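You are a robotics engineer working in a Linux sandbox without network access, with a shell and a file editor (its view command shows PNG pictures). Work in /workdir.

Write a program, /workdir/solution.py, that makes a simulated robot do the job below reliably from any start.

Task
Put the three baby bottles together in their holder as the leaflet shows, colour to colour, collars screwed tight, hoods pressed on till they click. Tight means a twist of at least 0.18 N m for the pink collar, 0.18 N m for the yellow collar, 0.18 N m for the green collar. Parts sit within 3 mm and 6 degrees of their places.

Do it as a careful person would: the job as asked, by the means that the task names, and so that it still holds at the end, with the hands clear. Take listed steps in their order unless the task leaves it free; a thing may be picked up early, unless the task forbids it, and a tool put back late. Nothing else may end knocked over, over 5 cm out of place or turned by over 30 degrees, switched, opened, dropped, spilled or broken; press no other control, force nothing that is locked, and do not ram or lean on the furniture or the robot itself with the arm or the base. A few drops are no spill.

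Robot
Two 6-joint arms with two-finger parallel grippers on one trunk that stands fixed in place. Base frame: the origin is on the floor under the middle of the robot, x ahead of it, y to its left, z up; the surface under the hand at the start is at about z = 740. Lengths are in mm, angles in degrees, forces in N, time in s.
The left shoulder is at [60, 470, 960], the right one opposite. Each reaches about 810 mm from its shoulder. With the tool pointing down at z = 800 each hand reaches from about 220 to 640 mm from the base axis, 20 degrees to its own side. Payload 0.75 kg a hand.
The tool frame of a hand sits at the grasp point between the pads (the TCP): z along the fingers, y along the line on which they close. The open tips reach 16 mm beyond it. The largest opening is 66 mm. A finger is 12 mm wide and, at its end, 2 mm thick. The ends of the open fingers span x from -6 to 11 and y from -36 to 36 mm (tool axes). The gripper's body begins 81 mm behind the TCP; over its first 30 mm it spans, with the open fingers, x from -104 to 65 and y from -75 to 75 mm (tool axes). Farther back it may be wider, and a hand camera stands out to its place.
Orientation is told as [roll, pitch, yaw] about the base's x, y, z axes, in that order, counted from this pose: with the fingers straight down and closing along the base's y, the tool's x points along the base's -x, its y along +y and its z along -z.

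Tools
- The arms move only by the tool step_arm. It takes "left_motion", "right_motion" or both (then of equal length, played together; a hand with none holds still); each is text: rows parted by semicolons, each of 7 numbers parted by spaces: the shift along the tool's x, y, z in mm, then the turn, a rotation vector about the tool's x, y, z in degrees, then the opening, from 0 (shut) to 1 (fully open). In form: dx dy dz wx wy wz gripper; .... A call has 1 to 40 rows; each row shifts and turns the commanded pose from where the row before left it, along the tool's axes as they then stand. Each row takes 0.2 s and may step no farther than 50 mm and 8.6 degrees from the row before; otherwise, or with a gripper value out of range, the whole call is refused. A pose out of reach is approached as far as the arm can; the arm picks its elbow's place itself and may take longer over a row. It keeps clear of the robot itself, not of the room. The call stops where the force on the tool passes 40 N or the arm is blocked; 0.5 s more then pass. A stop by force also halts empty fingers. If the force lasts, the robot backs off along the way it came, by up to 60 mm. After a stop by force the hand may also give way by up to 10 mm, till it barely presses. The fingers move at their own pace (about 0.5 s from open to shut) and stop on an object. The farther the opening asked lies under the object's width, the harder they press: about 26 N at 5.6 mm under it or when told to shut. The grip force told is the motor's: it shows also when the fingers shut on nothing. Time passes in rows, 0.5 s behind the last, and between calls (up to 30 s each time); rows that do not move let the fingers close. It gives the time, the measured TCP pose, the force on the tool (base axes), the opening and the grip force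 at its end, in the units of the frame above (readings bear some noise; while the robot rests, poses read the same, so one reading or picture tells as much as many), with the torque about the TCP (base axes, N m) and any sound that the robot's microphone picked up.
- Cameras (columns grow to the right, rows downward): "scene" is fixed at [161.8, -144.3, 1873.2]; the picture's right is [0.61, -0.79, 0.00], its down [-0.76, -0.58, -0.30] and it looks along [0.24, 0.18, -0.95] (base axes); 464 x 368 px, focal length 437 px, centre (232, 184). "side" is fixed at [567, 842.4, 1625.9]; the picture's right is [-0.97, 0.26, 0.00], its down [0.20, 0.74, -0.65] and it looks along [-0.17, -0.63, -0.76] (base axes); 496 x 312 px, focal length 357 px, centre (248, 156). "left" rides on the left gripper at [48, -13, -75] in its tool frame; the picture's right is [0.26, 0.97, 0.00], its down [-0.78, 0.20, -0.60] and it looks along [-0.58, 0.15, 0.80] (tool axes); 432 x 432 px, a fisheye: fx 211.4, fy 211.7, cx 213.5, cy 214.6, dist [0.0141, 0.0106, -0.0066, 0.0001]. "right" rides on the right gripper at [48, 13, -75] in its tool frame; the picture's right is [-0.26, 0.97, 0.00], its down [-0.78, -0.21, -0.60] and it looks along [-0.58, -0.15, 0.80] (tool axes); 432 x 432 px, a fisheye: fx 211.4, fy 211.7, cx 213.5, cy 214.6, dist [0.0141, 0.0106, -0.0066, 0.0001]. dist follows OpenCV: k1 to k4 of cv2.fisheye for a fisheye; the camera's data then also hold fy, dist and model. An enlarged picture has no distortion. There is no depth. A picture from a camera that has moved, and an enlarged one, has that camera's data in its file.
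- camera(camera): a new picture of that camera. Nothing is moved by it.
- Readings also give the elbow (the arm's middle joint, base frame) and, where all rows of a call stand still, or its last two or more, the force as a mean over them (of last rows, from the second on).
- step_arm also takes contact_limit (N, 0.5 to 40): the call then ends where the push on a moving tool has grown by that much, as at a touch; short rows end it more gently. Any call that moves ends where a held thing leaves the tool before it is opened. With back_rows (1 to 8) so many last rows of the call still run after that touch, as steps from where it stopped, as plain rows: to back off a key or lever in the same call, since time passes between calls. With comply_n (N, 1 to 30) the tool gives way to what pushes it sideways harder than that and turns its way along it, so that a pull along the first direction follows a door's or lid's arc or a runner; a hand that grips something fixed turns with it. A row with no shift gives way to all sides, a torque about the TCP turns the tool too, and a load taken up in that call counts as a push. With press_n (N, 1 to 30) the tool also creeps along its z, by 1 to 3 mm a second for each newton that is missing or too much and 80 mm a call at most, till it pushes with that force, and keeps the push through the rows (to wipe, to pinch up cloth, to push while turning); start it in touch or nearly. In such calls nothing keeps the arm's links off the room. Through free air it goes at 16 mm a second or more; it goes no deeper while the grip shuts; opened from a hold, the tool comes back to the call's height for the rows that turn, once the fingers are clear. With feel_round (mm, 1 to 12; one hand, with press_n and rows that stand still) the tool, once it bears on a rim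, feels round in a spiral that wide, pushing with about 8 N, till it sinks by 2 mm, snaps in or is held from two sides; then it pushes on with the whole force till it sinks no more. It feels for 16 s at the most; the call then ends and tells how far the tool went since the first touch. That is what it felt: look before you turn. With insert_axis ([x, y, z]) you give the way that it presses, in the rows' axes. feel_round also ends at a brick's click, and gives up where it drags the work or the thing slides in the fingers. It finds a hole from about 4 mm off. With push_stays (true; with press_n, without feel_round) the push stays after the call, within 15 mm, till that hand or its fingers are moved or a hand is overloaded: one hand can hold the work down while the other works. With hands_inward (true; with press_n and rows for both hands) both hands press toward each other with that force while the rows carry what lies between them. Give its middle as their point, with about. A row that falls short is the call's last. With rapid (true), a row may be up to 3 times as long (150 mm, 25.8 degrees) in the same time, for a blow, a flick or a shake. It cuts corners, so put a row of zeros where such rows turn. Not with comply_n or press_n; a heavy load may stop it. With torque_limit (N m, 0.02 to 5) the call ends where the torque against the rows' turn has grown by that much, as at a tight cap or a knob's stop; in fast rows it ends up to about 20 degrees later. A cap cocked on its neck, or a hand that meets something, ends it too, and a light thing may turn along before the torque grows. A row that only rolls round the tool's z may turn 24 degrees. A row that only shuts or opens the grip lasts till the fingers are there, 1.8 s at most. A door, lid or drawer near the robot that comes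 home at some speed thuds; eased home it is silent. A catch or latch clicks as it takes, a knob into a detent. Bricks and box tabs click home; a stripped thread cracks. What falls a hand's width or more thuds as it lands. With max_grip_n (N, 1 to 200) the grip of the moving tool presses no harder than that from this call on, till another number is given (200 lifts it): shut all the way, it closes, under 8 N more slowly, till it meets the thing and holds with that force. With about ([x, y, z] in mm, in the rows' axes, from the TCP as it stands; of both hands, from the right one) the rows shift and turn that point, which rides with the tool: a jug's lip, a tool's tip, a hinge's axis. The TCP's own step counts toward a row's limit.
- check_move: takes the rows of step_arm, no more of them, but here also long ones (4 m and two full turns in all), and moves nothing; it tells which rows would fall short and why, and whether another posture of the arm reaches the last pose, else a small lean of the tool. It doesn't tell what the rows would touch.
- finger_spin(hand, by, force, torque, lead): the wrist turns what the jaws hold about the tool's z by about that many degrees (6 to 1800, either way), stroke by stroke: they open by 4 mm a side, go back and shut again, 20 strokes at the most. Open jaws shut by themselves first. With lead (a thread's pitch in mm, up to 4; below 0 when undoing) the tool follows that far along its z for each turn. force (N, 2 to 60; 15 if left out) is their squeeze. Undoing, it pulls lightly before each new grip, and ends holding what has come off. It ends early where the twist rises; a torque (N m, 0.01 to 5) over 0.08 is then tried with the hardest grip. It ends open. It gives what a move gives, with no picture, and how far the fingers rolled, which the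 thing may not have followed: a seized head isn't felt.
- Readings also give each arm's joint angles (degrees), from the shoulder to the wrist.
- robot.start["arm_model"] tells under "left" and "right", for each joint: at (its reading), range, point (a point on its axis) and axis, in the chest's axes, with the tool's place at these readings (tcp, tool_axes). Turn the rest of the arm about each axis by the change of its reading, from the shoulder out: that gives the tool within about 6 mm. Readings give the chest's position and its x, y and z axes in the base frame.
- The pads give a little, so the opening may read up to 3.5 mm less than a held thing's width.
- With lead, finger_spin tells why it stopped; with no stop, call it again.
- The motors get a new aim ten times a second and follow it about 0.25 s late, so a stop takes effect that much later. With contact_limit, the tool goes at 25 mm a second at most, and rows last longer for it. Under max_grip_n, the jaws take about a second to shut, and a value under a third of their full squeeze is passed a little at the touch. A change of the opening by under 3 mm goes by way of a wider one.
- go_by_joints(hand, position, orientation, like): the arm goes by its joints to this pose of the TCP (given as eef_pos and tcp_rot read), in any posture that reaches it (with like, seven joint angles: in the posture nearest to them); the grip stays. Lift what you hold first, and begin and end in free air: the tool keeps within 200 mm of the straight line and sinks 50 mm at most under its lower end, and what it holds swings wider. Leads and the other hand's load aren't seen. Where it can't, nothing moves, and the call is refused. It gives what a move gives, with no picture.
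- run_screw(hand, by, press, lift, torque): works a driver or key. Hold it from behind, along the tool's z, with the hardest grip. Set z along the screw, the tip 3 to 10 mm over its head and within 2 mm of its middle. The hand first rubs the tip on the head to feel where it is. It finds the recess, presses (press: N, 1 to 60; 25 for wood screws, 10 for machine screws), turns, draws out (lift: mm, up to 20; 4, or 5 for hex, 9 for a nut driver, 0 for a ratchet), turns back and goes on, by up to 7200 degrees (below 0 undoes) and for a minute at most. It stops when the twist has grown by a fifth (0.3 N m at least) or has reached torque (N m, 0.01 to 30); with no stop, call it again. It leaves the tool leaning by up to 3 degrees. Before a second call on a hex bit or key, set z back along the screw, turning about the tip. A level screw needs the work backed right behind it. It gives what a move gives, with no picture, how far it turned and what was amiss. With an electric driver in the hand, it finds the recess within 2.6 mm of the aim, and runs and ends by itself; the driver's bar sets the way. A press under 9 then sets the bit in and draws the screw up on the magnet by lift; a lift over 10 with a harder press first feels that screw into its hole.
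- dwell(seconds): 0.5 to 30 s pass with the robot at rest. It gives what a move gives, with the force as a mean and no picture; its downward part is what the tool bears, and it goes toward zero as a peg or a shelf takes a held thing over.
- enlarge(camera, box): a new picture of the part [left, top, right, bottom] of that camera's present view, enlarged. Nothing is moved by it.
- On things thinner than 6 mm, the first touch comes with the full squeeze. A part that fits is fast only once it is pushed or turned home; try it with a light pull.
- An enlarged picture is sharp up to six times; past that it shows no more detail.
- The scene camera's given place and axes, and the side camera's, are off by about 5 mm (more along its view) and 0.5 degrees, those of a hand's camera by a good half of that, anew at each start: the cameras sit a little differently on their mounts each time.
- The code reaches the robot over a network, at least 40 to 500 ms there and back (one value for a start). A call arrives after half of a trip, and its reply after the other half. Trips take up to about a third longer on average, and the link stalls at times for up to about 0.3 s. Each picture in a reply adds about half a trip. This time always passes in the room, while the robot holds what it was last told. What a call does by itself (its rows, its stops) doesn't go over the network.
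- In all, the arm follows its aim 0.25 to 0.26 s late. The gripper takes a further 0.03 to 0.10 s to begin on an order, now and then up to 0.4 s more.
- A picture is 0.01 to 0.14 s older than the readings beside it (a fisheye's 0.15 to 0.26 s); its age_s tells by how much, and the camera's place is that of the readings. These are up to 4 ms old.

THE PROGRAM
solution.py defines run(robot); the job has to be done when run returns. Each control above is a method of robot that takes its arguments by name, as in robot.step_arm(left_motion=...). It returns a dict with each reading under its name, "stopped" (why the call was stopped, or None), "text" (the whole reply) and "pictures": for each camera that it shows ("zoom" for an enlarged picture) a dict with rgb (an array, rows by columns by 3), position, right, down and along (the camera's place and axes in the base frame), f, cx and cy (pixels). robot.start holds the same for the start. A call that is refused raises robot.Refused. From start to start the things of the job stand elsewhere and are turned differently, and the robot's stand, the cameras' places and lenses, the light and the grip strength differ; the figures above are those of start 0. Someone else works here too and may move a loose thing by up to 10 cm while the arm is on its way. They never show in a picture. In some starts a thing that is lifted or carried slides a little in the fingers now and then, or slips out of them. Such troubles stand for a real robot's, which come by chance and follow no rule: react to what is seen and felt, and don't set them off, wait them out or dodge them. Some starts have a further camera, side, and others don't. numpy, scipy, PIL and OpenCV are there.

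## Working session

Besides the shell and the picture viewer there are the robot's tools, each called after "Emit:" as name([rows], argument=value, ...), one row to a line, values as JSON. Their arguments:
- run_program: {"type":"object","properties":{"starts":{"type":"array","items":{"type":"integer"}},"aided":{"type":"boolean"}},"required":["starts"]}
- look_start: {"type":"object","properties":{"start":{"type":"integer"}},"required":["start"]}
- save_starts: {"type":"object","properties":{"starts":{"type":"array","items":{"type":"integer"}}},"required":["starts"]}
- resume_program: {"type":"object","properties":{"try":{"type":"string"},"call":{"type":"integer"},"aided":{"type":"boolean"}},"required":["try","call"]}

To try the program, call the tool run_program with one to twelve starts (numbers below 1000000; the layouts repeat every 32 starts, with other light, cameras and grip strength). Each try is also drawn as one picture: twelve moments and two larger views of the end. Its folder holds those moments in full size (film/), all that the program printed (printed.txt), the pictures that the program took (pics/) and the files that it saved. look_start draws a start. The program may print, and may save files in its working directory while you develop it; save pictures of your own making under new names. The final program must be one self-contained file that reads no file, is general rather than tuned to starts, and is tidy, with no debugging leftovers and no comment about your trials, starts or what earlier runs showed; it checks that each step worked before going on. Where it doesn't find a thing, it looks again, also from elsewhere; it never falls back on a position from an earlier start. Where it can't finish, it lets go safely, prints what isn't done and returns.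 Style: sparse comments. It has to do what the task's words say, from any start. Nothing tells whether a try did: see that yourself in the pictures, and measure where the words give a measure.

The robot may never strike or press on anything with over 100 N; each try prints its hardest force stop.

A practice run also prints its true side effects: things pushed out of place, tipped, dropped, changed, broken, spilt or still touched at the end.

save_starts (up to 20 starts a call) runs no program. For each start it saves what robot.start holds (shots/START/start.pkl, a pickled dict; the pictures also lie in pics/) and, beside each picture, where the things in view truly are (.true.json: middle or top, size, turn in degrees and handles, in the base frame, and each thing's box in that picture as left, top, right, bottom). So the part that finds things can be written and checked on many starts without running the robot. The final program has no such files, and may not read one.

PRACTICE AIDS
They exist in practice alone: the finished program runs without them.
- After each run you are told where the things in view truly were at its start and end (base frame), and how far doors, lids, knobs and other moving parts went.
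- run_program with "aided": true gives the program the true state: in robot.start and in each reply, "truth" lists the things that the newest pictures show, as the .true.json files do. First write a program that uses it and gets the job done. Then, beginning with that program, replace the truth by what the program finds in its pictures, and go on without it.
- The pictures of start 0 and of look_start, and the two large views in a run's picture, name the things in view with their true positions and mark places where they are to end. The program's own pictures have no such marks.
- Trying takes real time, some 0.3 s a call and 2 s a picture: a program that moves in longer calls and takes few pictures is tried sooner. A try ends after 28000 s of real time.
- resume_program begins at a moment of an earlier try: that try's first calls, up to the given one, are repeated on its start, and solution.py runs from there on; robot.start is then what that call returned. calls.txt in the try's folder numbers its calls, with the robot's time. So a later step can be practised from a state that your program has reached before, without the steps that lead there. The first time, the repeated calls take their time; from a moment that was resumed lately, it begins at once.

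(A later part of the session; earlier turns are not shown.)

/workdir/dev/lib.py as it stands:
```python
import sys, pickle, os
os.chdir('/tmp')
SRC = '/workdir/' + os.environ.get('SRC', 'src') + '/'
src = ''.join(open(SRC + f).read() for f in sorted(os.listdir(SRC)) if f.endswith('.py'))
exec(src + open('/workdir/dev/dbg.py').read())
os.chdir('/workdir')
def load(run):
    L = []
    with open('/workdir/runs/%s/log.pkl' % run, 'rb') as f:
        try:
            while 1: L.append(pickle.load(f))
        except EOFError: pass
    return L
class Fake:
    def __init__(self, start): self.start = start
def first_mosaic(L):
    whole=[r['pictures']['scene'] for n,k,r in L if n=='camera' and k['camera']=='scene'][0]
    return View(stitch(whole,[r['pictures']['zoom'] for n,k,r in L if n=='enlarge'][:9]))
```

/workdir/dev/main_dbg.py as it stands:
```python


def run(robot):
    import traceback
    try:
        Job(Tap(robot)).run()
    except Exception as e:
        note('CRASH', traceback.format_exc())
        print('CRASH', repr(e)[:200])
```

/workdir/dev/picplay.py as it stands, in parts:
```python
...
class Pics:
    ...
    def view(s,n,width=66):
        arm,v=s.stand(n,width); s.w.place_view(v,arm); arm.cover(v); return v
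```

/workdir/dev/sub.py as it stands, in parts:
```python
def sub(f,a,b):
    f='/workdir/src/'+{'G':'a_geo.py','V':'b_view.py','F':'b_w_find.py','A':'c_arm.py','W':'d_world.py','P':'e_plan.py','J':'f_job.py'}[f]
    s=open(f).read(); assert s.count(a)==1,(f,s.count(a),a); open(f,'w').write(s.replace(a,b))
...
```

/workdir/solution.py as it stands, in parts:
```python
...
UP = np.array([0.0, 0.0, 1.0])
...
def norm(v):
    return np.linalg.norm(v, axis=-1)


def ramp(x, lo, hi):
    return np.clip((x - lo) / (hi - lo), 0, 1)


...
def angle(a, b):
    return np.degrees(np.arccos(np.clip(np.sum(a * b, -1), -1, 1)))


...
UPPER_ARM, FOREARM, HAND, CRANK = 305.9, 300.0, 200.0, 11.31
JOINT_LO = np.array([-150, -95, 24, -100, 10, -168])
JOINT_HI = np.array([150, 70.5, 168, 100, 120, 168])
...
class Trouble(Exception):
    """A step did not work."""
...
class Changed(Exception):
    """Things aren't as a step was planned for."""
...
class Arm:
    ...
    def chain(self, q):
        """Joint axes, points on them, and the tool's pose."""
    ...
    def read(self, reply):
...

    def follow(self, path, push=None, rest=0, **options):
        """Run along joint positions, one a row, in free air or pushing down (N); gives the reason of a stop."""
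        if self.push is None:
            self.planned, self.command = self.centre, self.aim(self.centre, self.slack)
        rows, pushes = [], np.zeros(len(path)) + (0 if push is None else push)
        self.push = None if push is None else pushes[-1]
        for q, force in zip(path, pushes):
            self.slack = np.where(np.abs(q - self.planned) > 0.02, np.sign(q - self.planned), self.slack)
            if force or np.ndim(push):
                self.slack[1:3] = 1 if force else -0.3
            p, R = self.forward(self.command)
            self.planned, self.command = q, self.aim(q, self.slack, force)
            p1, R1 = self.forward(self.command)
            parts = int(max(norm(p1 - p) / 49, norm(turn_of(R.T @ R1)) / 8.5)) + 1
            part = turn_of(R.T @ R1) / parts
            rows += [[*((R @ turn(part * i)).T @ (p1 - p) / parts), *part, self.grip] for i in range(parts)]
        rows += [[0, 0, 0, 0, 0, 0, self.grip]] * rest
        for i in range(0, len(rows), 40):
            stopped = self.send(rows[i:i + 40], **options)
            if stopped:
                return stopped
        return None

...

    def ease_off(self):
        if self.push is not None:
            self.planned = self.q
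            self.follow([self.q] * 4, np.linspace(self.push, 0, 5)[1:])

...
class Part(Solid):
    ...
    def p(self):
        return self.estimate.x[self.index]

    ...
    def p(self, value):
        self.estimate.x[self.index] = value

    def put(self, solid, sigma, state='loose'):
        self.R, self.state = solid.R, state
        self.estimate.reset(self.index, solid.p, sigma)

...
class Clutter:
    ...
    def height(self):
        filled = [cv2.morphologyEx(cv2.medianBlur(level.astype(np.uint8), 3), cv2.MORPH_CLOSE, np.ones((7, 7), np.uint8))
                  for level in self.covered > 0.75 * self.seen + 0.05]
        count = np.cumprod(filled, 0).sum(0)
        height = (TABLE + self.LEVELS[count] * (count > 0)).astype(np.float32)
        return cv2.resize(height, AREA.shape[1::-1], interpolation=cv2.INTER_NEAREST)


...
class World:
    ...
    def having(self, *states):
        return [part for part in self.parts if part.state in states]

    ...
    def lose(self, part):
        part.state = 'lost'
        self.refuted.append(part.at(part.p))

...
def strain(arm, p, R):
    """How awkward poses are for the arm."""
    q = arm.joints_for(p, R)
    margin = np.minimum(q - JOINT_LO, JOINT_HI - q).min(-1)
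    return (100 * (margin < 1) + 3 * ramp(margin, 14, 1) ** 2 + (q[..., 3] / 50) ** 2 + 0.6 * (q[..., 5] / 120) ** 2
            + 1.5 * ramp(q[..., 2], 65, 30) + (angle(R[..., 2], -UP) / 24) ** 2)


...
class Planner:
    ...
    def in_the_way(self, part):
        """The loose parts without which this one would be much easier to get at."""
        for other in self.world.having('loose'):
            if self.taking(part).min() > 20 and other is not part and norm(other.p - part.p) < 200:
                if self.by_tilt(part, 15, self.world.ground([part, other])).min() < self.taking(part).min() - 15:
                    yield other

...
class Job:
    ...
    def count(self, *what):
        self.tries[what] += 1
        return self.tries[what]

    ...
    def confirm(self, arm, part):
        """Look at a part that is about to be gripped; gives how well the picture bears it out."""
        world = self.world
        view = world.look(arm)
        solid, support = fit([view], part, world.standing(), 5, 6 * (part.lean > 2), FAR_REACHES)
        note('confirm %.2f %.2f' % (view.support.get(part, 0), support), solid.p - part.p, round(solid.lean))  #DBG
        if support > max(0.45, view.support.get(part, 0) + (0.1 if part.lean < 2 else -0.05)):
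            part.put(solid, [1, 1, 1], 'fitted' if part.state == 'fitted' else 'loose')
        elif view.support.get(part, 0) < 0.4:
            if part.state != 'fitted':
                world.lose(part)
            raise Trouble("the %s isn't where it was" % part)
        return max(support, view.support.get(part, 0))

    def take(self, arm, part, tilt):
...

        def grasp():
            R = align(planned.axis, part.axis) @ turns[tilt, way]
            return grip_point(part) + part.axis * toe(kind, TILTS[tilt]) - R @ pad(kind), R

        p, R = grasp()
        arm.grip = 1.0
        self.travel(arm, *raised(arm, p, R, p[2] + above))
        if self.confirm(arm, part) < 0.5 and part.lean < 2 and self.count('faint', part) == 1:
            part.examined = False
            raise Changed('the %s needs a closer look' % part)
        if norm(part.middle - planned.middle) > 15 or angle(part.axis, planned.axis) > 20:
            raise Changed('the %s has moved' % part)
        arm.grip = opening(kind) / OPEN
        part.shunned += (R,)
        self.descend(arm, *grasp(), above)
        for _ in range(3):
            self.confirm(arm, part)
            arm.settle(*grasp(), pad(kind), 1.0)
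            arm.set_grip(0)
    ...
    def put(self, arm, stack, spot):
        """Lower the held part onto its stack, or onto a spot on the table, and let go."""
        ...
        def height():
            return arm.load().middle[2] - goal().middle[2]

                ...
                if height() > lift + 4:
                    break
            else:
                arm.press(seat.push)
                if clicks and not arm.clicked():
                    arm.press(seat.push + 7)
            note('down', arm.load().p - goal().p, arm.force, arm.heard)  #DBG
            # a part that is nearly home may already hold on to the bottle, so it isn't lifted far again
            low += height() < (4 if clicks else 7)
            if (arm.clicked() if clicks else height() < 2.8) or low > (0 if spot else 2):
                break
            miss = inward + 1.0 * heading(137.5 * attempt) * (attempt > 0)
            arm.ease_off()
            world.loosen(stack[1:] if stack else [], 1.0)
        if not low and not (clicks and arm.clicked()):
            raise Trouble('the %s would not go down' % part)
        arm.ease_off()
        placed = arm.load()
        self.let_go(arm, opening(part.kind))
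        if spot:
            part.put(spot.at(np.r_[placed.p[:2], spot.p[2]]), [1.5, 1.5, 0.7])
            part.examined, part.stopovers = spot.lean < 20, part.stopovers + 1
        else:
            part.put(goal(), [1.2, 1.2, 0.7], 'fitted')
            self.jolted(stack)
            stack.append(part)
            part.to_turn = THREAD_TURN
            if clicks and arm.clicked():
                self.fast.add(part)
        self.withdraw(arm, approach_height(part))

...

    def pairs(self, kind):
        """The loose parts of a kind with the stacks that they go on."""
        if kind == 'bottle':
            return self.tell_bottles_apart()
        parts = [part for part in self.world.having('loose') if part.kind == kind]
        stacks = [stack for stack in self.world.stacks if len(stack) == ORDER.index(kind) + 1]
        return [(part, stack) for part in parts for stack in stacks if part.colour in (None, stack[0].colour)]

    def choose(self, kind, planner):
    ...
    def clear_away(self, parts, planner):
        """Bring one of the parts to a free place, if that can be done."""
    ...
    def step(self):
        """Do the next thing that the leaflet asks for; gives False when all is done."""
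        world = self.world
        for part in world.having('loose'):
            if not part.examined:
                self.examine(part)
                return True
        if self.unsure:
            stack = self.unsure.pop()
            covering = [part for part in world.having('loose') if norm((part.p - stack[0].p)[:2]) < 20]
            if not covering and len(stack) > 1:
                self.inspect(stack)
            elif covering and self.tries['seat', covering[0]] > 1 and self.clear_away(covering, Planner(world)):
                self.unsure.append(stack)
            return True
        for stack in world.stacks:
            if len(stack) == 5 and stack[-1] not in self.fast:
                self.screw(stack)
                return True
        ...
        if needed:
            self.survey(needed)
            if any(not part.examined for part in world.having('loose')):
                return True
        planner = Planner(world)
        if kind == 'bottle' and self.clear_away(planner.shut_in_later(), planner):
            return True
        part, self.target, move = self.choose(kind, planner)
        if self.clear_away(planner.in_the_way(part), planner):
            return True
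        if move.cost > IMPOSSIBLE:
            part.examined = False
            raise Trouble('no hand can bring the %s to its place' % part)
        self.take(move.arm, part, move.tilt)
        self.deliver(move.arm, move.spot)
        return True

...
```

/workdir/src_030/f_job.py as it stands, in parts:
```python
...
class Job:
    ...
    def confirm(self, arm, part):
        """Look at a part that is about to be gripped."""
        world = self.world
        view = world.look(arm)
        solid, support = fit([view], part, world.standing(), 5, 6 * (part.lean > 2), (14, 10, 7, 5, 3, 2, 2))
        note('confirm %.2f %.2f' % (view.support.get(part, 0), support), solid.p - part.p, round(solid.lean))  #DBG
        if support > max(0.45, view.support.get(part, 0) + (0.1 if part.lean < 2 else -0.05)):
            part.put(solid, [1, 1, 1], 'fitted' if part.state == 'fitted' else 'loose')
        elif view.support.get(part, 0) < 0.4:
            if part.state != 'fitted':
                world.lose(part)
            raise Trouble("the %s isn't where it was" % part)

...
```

```bash
cd /workdir; cat src/b_w_find.py; sed -n 150,175p runs/032_start81/trace.txt | grep -v seen | cut -c1-200
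```

```text
# ---------------------------------------------------------------- finding things

CELL, TILES = 2.5, 3
AREA = np.stack(np.meshgrid(np.arange(190, 800, CELL), np.arange(-520, 880, CELL), [0.0], indexing='ij'), -1)[:, :, 0]
BAND_HUES = unit(np.array([[0.27, -0.22, -0.05], [0.18, 0.08, -0.26], [-0.15, 0.25, -0.10]]))


def sample(image, uv):
    uv = uv.astype(np.float32)
    return cv2.remap(image, uv[..., 0].copy(), uv[..., 1].copy(), cv2.INTER_LINEAR)


def stitch(whole, tiles):
    """One large picture from enlarged tiles, each brought to the exposure of the whole."""
    rgb = cv2.resize(whole['rgb'], None, fx=TILES, fy=TILES)
    for tile in tiles:
        s = TILES * whole['f'] / tile['f']
        place = np.array([[s, 0, TILES * whole['cx'] - 0.5 - s * (tile['cx'] - 0.5)],
                          [0, s, TILES * whole['cy'] - 0.5 - s * (tile['cy'] - 0.5)]])
        coarse = cv2.warpAffine(rgb, place, tile['rgb'].shape[1::-1], flags=cv2.WARP_INVERSE_MAP)
        shares = np.linspace(2, 98, 25)
        curve = np.interp(np.arange(256), *(np.r_[0, np.percentile(image, shares), 255] for image in (tile['rgb'], coarse)))
        cv2.warpAffine(curve.astype(np.uint8)[tile['rgb']], place, rgb.shape[1::-1], rgb, borderMode=cv2.BORDER_TRANSPARENT)
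    return dict(whole, rgb=rgb, f=TILES * whole['f'], cx=TILES * whole['cx'], cy=TILES * whole['cy'])


def from_above(view, image, z):
    uv = view.project(AREA + UP * z)
    return sample(image, uv) * view.sees(uv)


def disc(radius):
    size = 2 * int(radius / CELL) + 1
    kernel = cv2.getStructuringElement(cv2.MORPH_ELLIPSE, (size, size)).astype(np.float32)
    return kernel / kernel.sum()


def silhouette(view, solids, rim=0):
    mask, around = np.zeros_like(view.blind), heading(np.arange(0, 360, 20))
    for solid in solids:
        circles = [view.project(solid.p + (around * r + UP * z) @ solid.R.T) for r, z in solid.shape.profile]
        for pair in zip(circles, circles[1:]):
            if view.sees(np.vstack(pair)).any():
                cv2.fillConvexPoly(mask, cv2.convexHull(np.round(np.vstack(pair).clip(-999, 9999)).astype(np.int32)), 1)
    return cv2.dilate(mask, np.ones((2 * rim + 1,) * 2, np.uint8)) > 0


def resting_poses(kind, fallen):
    """The turn of a part, and the height of its middle, in each way it can rest on the table."""
    shape = SHAPES[kind]
    if not fallen:
        return [(np.eye(3), shape.height / 2)]
    poses = []
    for lean in {'vent': (75, 162), 'teat': (111,), 'hood': (90, 180), 'collar': (90, 180), 'bottle': (90,)}[kind]:
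        r, z = shape.profile.T
        height = np.max(r * np.sin(np.radians(lean)) + (shape.height / 2 - z) * np.cos(np.radians(lean)))
        poses += [(rot_z(a) @ rot_y(lean), height) for a in (range(0, 360, 20) if lean % 180 else (0,))]
    return poses


def resting(model, middle, R):
    return model.at(middle - R[:, 2] * model.shape.height / 2, R)


def slide(view, tinted, solid, reach=20.0):
    """Shift solid on the table to where its outline best parts the tint from the rest; gives that contrast."""
    X, uv, n = view.outline(solid, [])
    if len(X) < 12:
        return 0.0
    steps = np.arange(-reach, reach + 1, 2.5)
    shifts = np.array(list(itertools.product(steps, steps, [0.0])))
    moved = view.project(solid.middle + shifts)[:, None] - view.project(solid.middle) + uv
    depth = max(1.2, 2.5 / view.pixel_size(solid.middle))
    inner, outer = sample(tinted, moved - depth * n), sample(tinted, moved + depth * n)
    contrast = ((inner - outer) / (inner + outer + 0.15)).mean(1)
    solid.p = solid.p + shifts[contrast.argmax()]
    return contrast.max()


def fullness(view, solid):
    """Near 1 where the solid's top is as open or as closed as its kind should be."""
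    if solid.kind not in ('hood', 'collar') or solid.axis[2] < 0.8:
        return 1.0
    around, top = heading(np.arange(0, 360, 30)), solid.p + solid.axis * (solid.shape.height - 1)
    middle, rim = (np.percentile(sample(view.rgb, view.project(top + r * around)[None])[0].max(1), share)
                   for r, share in ((8, 25), (18.5, 60)))
    closed = ramp(middle / (rim + 0.01), 0.4, 0.7)
    return 0.3 + 0.7 * (closed if solid.kind == 'hood' else 1 - closed)


def propped(views, solid, others):
    """The fit of a part that may rest on or lean against something."""
    solid, support = fit(views, solid, others, 6, 10, FAR_REACHES, GRIPS[solid.kind].height)
    return solid, support * (-3 < solid.skin(3)[:, 2].min() - TABLE < 16)


def candidates(view, kind, colour, known, fallen=False):
    """Solids of this kind that the picture may show apart from the known ones, with their scores, best first."""
    shape = SHAPES[kind]
    model = Solid(kind, colour, np.zeros(3))
    light = view.rgb.max(2) ** (2 if kind == 'bottle' else 1)
    tinted = likeness(view.rgb, model.tint) * light * ~silhouette(view, known, 1) * (view.blind == 0)
    poses = resting_poses(kind, fallen)
    plan = from_above(view, tinted, TABLE + (poses[0][1] if fallen else 0.7 * shape.height))
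    blobs = cv2.filter2D(plan, -1, disc(shape.radius)) - cv2.filter2D(plan, -1, disc(2 * shape.radius))
    peaks = np.argwhere((blobs > 0.02) & (blobs == ndimage.maximum_filter(blobs, int(2 * shape.radius / CELL))))
    found = []
    for i, j in sorted(peaks, key=lambda k: -blobs[tuple(k)])[:6 if fallen else 24]:
        guesses = [resting(model, AREA[i, j] + UP * (TABLE + z), R) for R, z in poses]
        contrasts = [slide(view, tinted, guess, 30 if fallen else 20) for guess in guesses]
        for k in np.argsort(contrasts)[::-1][:3]:
            if contrasts[k] > 0.12:
                solid, support = fit([view], guesses[k], known, [4, 4, 0.5], [1, 1, 10] if fallen else 0, (4, 3, 2, 2))
                if support < 0.6 and not fallen and kind in GRIPS:
                    solid, support = max((solid, support), propped([view], solid, known),
                                         key=lambda item: item[1] - 0.12 * (item[0] is not solid))
                shown = ramp(view.sees(view.project(solid.skin(10))).mean(), 0.4, 0.8)
                contrast = max(slide(view, tinted, solid, 0), 0)
                found.append((shown * support * np.sqrt(contrast) * fullness(view, solid), solid))
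    return sorted(found, key=lambda item: -item[0])


def apart(a, b):
    return norm(a.middle - b.middle) > 0.85 * (a.shape.radius + b.shape.radius)


def find_holder(view, known):
    """The three rings, as a row."""
    rings = [candidates(view, 'ring', colour, known)[:3] for colour in COLOURS]
    best = 0.0, []
    for row in itertools.product(*rings):
        a, b, c = sorted((ring.p for _, ring in row), key=lambda p: norm(p - sum(ring.p for _, ring in row) / 3))
        if abs(norm(b - c) - 2 * RING_PITCH) < 12 and norm((b + c) / 2 - a) < 8:
            best = max(best, (sum(score for score, _ in row), [ring for _, ring in row]), key=lambda item: item[0])
    return best[1]


def alike(a, b):
    return a.kind == b.kind and norm(a.middle - b.middle) < 15 and angle(a.axis, b.axis) < 25


def find_parts(view, wanted, known, refuted, fallen, least):
    """Solids for as many of the wanted (kind, colour) pairs as the picture shows; refuted finds count for less."""
    wanted, found = list(wanted), []
    offers = [(score * (0.8 if lying else 1) * 0.6 ** sum(alike(solid, ghost) for ghost in refuted), solid)
              for key in sorted(set(wanted), key=str) for lying in {False, fallen}
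              for score, solid in candidates(view, *key, known, lying)]
    for score, solid in sorted(offers, key=lambda item: -item[0]):
        if score > least and (solid.kind, solid.colour) in wanted and all(apart(solid, other) for other in found + known):
            wanted.remove((solid.kind, solid.colour))
            found.append(solid)
    return found


def band_votes(view, bottle, others):
    """How much the bottle's band looks like each colour, set against the white wall below it."""
    eye = (view.p - bottle.p) @ bottle.R
    around = heading(bearing(eye) + np.arange(-45, 46, 5)) * bottle.shape.radius
    band, wall = (bottle.p + (around + UP * z) @ bottle.R.T for z in (np.mean(bottle.shape.band), 52))
    clear = view.sees(view.project(band)) & view.sees(view.project(wall))
    for other in others:
        if other is not bottle:
            clear &= ~other.hides(band, view.p) & ~other.hides(wall, view.p)
    band, wall = (sample(view.rgb, view.project(X)[None])[0] for X in (band, wall))
    hue = band / (band.sum(1, keepdims=True) + 0.05) - wall / (wall.sum(1, keepdims=True) + 0.05)
    hue = (hue - hue.mean(1, keepdims=True))[clear & (wall.sum(1) > 0.5)]
    return (ramp(norm(hue), 0.02, 0.15)[:, None] * ramp(unit(hue) @ BAND_HUES.T, 0.6, 0.95)).sum(0) / len(around)
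[209] missed vent [539.2 573.1 743.4] 3
[211] examined vent 0.78 [485.4 409.  781.9] 14 122 tub(491 408 742 y37 t14)
[211] TAKE vent [489.8 402.  748.9] 14 left tilt 24 way 108 cost 7.1
[213] confirm 0.56 0.38 [ 0.3 -1.3 -0.3] 16
[216] confirm 0.56 0.43 [ 0.3  0.5 -0.6] 14
[217] settled 1 [0.6 0.3 0.3] 0.2
[218] grip 37.8 [ 0.7 -2.6 -1.5] tub(488 408 741 y38 t14)
[219] PUT vent [545.9 147.7 800. ] tilt 24 way 324 cost 1.0
[222] held 0.76 0.76 [ 1.4  0.9 -0.9] [ 1.3 -0.  -0. ] [0. 0. 0.] [0. 0. 0.]
[224] held 0.70 0.70 [-0.3  0.2  0.2] [0.3 0.2 0. ] [0. 0. 0.] [0. 0. 0.]
[224] settled 0 [0.7 0.3 0.2] 0.5
[227] down [1.1 0.3 0.2] [ 0.4 -0.4  8.4] 
[231] inspect vent 0.74 [-0.9 -0.1 -0. ] 2.8 0.71 bot(552 148 752 y-24 t0) tub(552 148 800 y-107 t0)
[231] TAKE teat [ 474.4 -145.5  739.6] 0 right tilt 0 way 36 cost 0.0
[234] confirm 0.64 0.64 [-0.2 -0.1  0.8] 0
[238] confirm 0.81 0.80 [-0.2 -0.1  0.8] 0
```

```bash
cd /workdir; grep -h -c "robot's body" runs/02[5-9]*/trace.txt runs/032*/trace.txt | paste -sd' '; grep -l "robot's body" runs/*/trace.txt | wc -l;  grep -h -o ">> .*" runs/02[5-9]*/trace.txt runs/032*/trace.txt | sed 's/[0-9.]\+/N/g' | cut -c1-170 | sort | uniq -c | sort -rn | head -20; grep -B3 "robot's body" runs/02[0-9]*/trace.txt | grep -E "PUT|TAKE|STROKE" | cut -c1-200 | head -30
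```

```text
0 0 0 0 0 0 0 0 0 0 0 0 0 0 0 0 0 0 0 0 0 0 0 0 0 0 0 0 0 0 0 0 0 0 0 0 0 0 0 0 0 0 0 0 0 0 0 0 0 0 0 0 0 0 0 28 0 0 0 0 0 0 0 0
1
    337 >> step_arm stopped in row N (left hand): the torque grew by the amount asked; the commanded pose is now the measured one
    171 >> step_arm heard: snap
     28 >> step_arm left hand out of reach, approached as far as the arm can: row N (row N: the arm would meet the robot's body; short by N mm and N degrees)
     25 >> step_arm stopped in row N (left hand): the force on the tool passed its limit at N N (the readings are from after the stop); the commanded pose is now the measured one
      8 >> step_arm right hand out of reach, approached as far as the arm can: row N (row N: joint N at its end (N is at the shoulder); short by N mm and N degrees)
      6 >> step_arm stopped in row N (right hand): the torque grew by the amount asked; the commanded pose is now the measured one
      5 >> step_arm left hand out of reach, approached as far as the arm can: row N (row N: joint N at its end (N is at the shoulder); short by N mm and N degrees)
      2 >> step_arm the left tool went since the first touch: [N, N, -N] | stopped in row N (left hand): it sank and bears again, or is held from two sides; the commanded pose is
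      2 >> step_arm the left tool went since the first touch: [N, -N, -N] | heard: snap | stopped in row N (left hand): it sank and bears again, or is held from two sides; the co
      2 >> step_arm the left tool went since the first touch: [N, -N, -N]
      2 >> step_arm the left tool went since the first touch: [-N, N, -N]
      2 >> step_arm stopped in row N (left hand): the held thing left the tool; the commanded pose is now the measured one
      1 >> step_arm the right tool went since the first touch: [N, N, -N] | heard: snap | stopped in row N (right hand): it sank and bears again, or is held from two sides; the c
      1 >> step_arm the right tool went since the first touch: [-N, -N, -N]
      1 >> step_arm the left tool went since the first touch: [-N, N, N]
      1 >> step_arm the left tool went since the first touch: [-N, -N, -N] | stopped in row N (left hand): it sank and bears again, or is held from two sides; the commanded pose 
      1 >> step_arm the left tool went since the first touch: [-N, -N, -N]
      1 >> step_arm right hand out of reach, approached as far as the arm can: row N (row N: the arm is stretched; short by N mm and N degrees)
      1 >> step_arm left hand out of reach, approached as far as the arm can: row N (row N: the arm is stretched; short by N mm and N degrees) | the left tool went since the firs
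      1 >> step_arm left hand out of reach, approached as far as the arm can: row N (row N: the arm is stretched; short by N mm and N degrees)
```

```bash
cd /workdir; cat dev/sub.py; cat > /tmp/e.py <<'EOF'
exec(open('/workdir/dev/sub.py').read())
sub('A', '''    def follow(self, path, push=None, rest=0, **options):''', '''    def follow(self, path, push=None, rest=0, eased_to=-0.3, **options):''')
sub('A', '''self.slack[1:3] = 1 if force else -0.3''', '''self.slack[1:3] = 1 if force else eased_to''')
sub('A', '''    def ease_off(self):
        if self.push is not None:
            self.planned = self.q
            self.follow([self.q] * 4, np.linspace(self.push, 0, 5)[1:])''', '''    def ease_off(self, slack=-0.3):
        """Take the push away; with more slack left, the tool would rather sink than rise."""
        if self.push is not None:
            self.planned = self.q
            self.follow([self.q] * 4, np.linspace(self.push, 0, 5)[1:], eased_to=slack)''')
sub('P', '''    margin = np.minimum(q - JOINT_LO, JOINT_HI - q).min(-1)
    return (100 * (margin < 1) + 3 * ramp(margin, 14, 1) ** 2 + (q[..., 3] / 50) ** 2 + 0.6 * (q[..., 5] / 120) ** 2
            + 1.5 * ramp(q[..., 2], 65, 30) + (angle(R[..., 2], -UP) / 24) ** 2)''',
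'''    margin = np.minimum(q - JOINT_LO, JOINT_HI - q).min(-1)
    from_trunk = norm((p - HAND * R[..., 2])[..., :2])
    return (100 * (margin < 1) + 3 * ramp(margin, 14, 1) ** 2 + (q[..., 3] / 50) ** 2 + 0.6 * (q[..., 5] / 120) ** 2
            + 1.5 * ramp(q[..., 2], 65, 30) + (angle(R[..., 2], -UP) / 24) ** 2 + 8 * ramp(from_trunk, 260, 225))''')
sub('J', '''        """Look at a part that is about to be gripped; gives how well the picture bears it out."""''', '''        """Look at a part that is about to be gripped."""''')
sub('J', '''        if support > max(0.45, view.support.get(part, 0) + (0.1 if part.lean < 2 else -0.05)):
            part.put(solid, [1, 1, 1], 'fitted' if part.state == 'fitted' else 'loose')
        elif view.support.get(part, 0) < 0.4:
            if part.state != 'fitted':
                world.lose(part)
            raise Trouble("the %s isn't where it was" % part)
        return max(support, view.support.get(part, 0))
''', '''        in_place, fitted = view.support.get(part, 0), part.state == 'fitted'
        if 0.1 < max(support, in_place) < 0.5 and not fitted and part.lean < 2 and self.count('faint', part) == 1:
            part.state, part.examined = 'loose', False
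            raise Changed('the %s needs a closer look' % part)
        if support > max(0.45, in_place + (0.1 if part.lean < 2 else -0.05)):
            part.put(solid, [1, 1, 1], 'fitted' if fitted else 'loose')
        elif in_place < 0.4:
            if not fitted:
                world.lose(part)
            raise Trouble("the %s isn't where it was" % part)
''')
sub('J', '''        if self.confirm(arm, part) < 0.5 and part.lean < 2 and self.count('faint', part) == 1:
            part.examined = False
            raise Changed('the %s needs a closer look' % part)
''', '''        self.confirm(arm, part)
''')
sub('J', '''            low += height() < (4 if clicks else 7)
''', '''            low += height() < (4 if clicks else 15 if spot and attempt else 7)
''')
sub('J', '''            raise Trouble('the %s would not go down' % part)
        arm.ease_off()
''', '''            raise Trouble('the %s would not go down' % part)
        arm.ease_off(0.3 if part.kind == 'teat' else -0.3)
''')
sub('J', '''            part.examined, part.stopovers = spot.lean < 20, part.stopovers + 1
''', '''            part.examined, part.stopovers = spot.lean < 20 and placed.p[2] < spot.p[2] + 7, part.stopovers + 1
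''')
sub('J', '''    def pairs(self, kind):
        """The loose parts of a kind with the stacks that they go on."""
''', '''    def covering(self, stack):
        """The loose parts that rest on a stack."""
        return [part for part in self.world.having('loose') if norm((part.middle - stack[0].p)[:2]) < 25]

    def pairs(self, kind):
        """The loose parts of a kind with the stacks that they go on; one that rests askew on its stack comes first."""
''')
sub('J', '''        return [(part, stack) for part in parts for stack in stacks if part.colour in (None, stack[0].colour)]
''', '''        pairs = [(part, stack) for part in parts for stack in stacks if part.colour in (None, stack[0].colour)]
        return [(part, stack) for part, stack in pairs if part in self.covering(stack)] or pairs
''')
sub('J', '''            covering = [part for part in world.having('loose') if norm((part.p - stack[0].p)[:2]) < 20]
''', '''            covering = self.covering(stack)
''')
sub('J', '''        if self.clear_away(planner.in_the_way(part), planner):
            return True
''', '''        strays = [other for other in self.covering(self.target) if other is not part]
        if self.clear_away(itertools.chain(strays, planner.in_the_way(part)), planner):
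            return True
''')
EOF
python /tmp/e.py; cat dev/build.sh; sh dev/build.sh; python -c "import ast;ast.parse(open('solution.py').read())"
```

```text
def sub(f,a,b):
    f='/workdir/src/'+{'G':'a_geo.py','V':'b_view.py','F':'b_w_find.py','A':'c_arm.py','W':'d_world.py','P':'e_plan.py','J':'f_job.py'}[f]
    s=open(f).read(); assert s.count(a)==1,(f,s.count(a),a); open(f,'w').write(s.replace(a,b))
def between(f,a,z,b):
    f='/workdir/src/'+{'G':'a_geo.py','V':'b_view.py','F':'b_w_find.py','A':'c_arm.py','W':'d_world.py','P':'e_plan.py','J':'f_job.py'}[f]
    s=open(f).read(); assert s.count(a)==1,(f,s.count(a),a); i=s.index(a); j=s.index(z,i+1) if z else len(s); open(f,'w').write(s[:i]+b+s[j:])
#!/bin/bash
# build.sh [experiment file]
cd /workdir
cat src/*.py dev/dbg.py ${1:-dev/main_dbg.py} > solution.py; python3 -m py_compile solution.py
```

```bash
cd /workdir; export OMP_NUM_THREADS=1 OPENBLAS_NUM_THREADS=1; (timeout 280 python dev/fake.py 7 | tail -3) & (timeout 280 python dev/fake.py 13 | tail -3); wait; cp -r src src_033; sh dev/build.sh
```

```text
All three bottles are assembled.
13 18 [6, 6, 6] calls 369 pics 112 sim 991s cpu 62s {} bL0 bL0 bL6 vL0 vL0 vL51 tL18 tL18 tR18 cL0 (L0:290) (L0:245) (L0:70) cR0 ^ cL0 (L0:290) (L0:245) (L0:70) cR0 ^ cL6 (L0:290) (L6:245) (L6:70) hR0 ^ hL0 hR12 ^ hL0 hR36
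All three bottles are assembled.
7 18 [6, 6, 6] calls 424 pics 122 sim 1109s cpu 63s {} bL12 bL12 bL12 vL12 vL12 vL24 tR0 ^ tL12 tL18 tR24 ^ tL12 cL12 (L18:150) (L18:150) (L18:150) (L12:85) (L18:70) cR0 ^ cL12 (L18:156) (L18:156) (L18:156) (L18:67) (L18:70) cR6 ^ cL18 (L24:138) (L24:138) (L24:138) (L18:121) (L18:70) hR0 ^ hL12 hR18 ^ hL12 hR41
```

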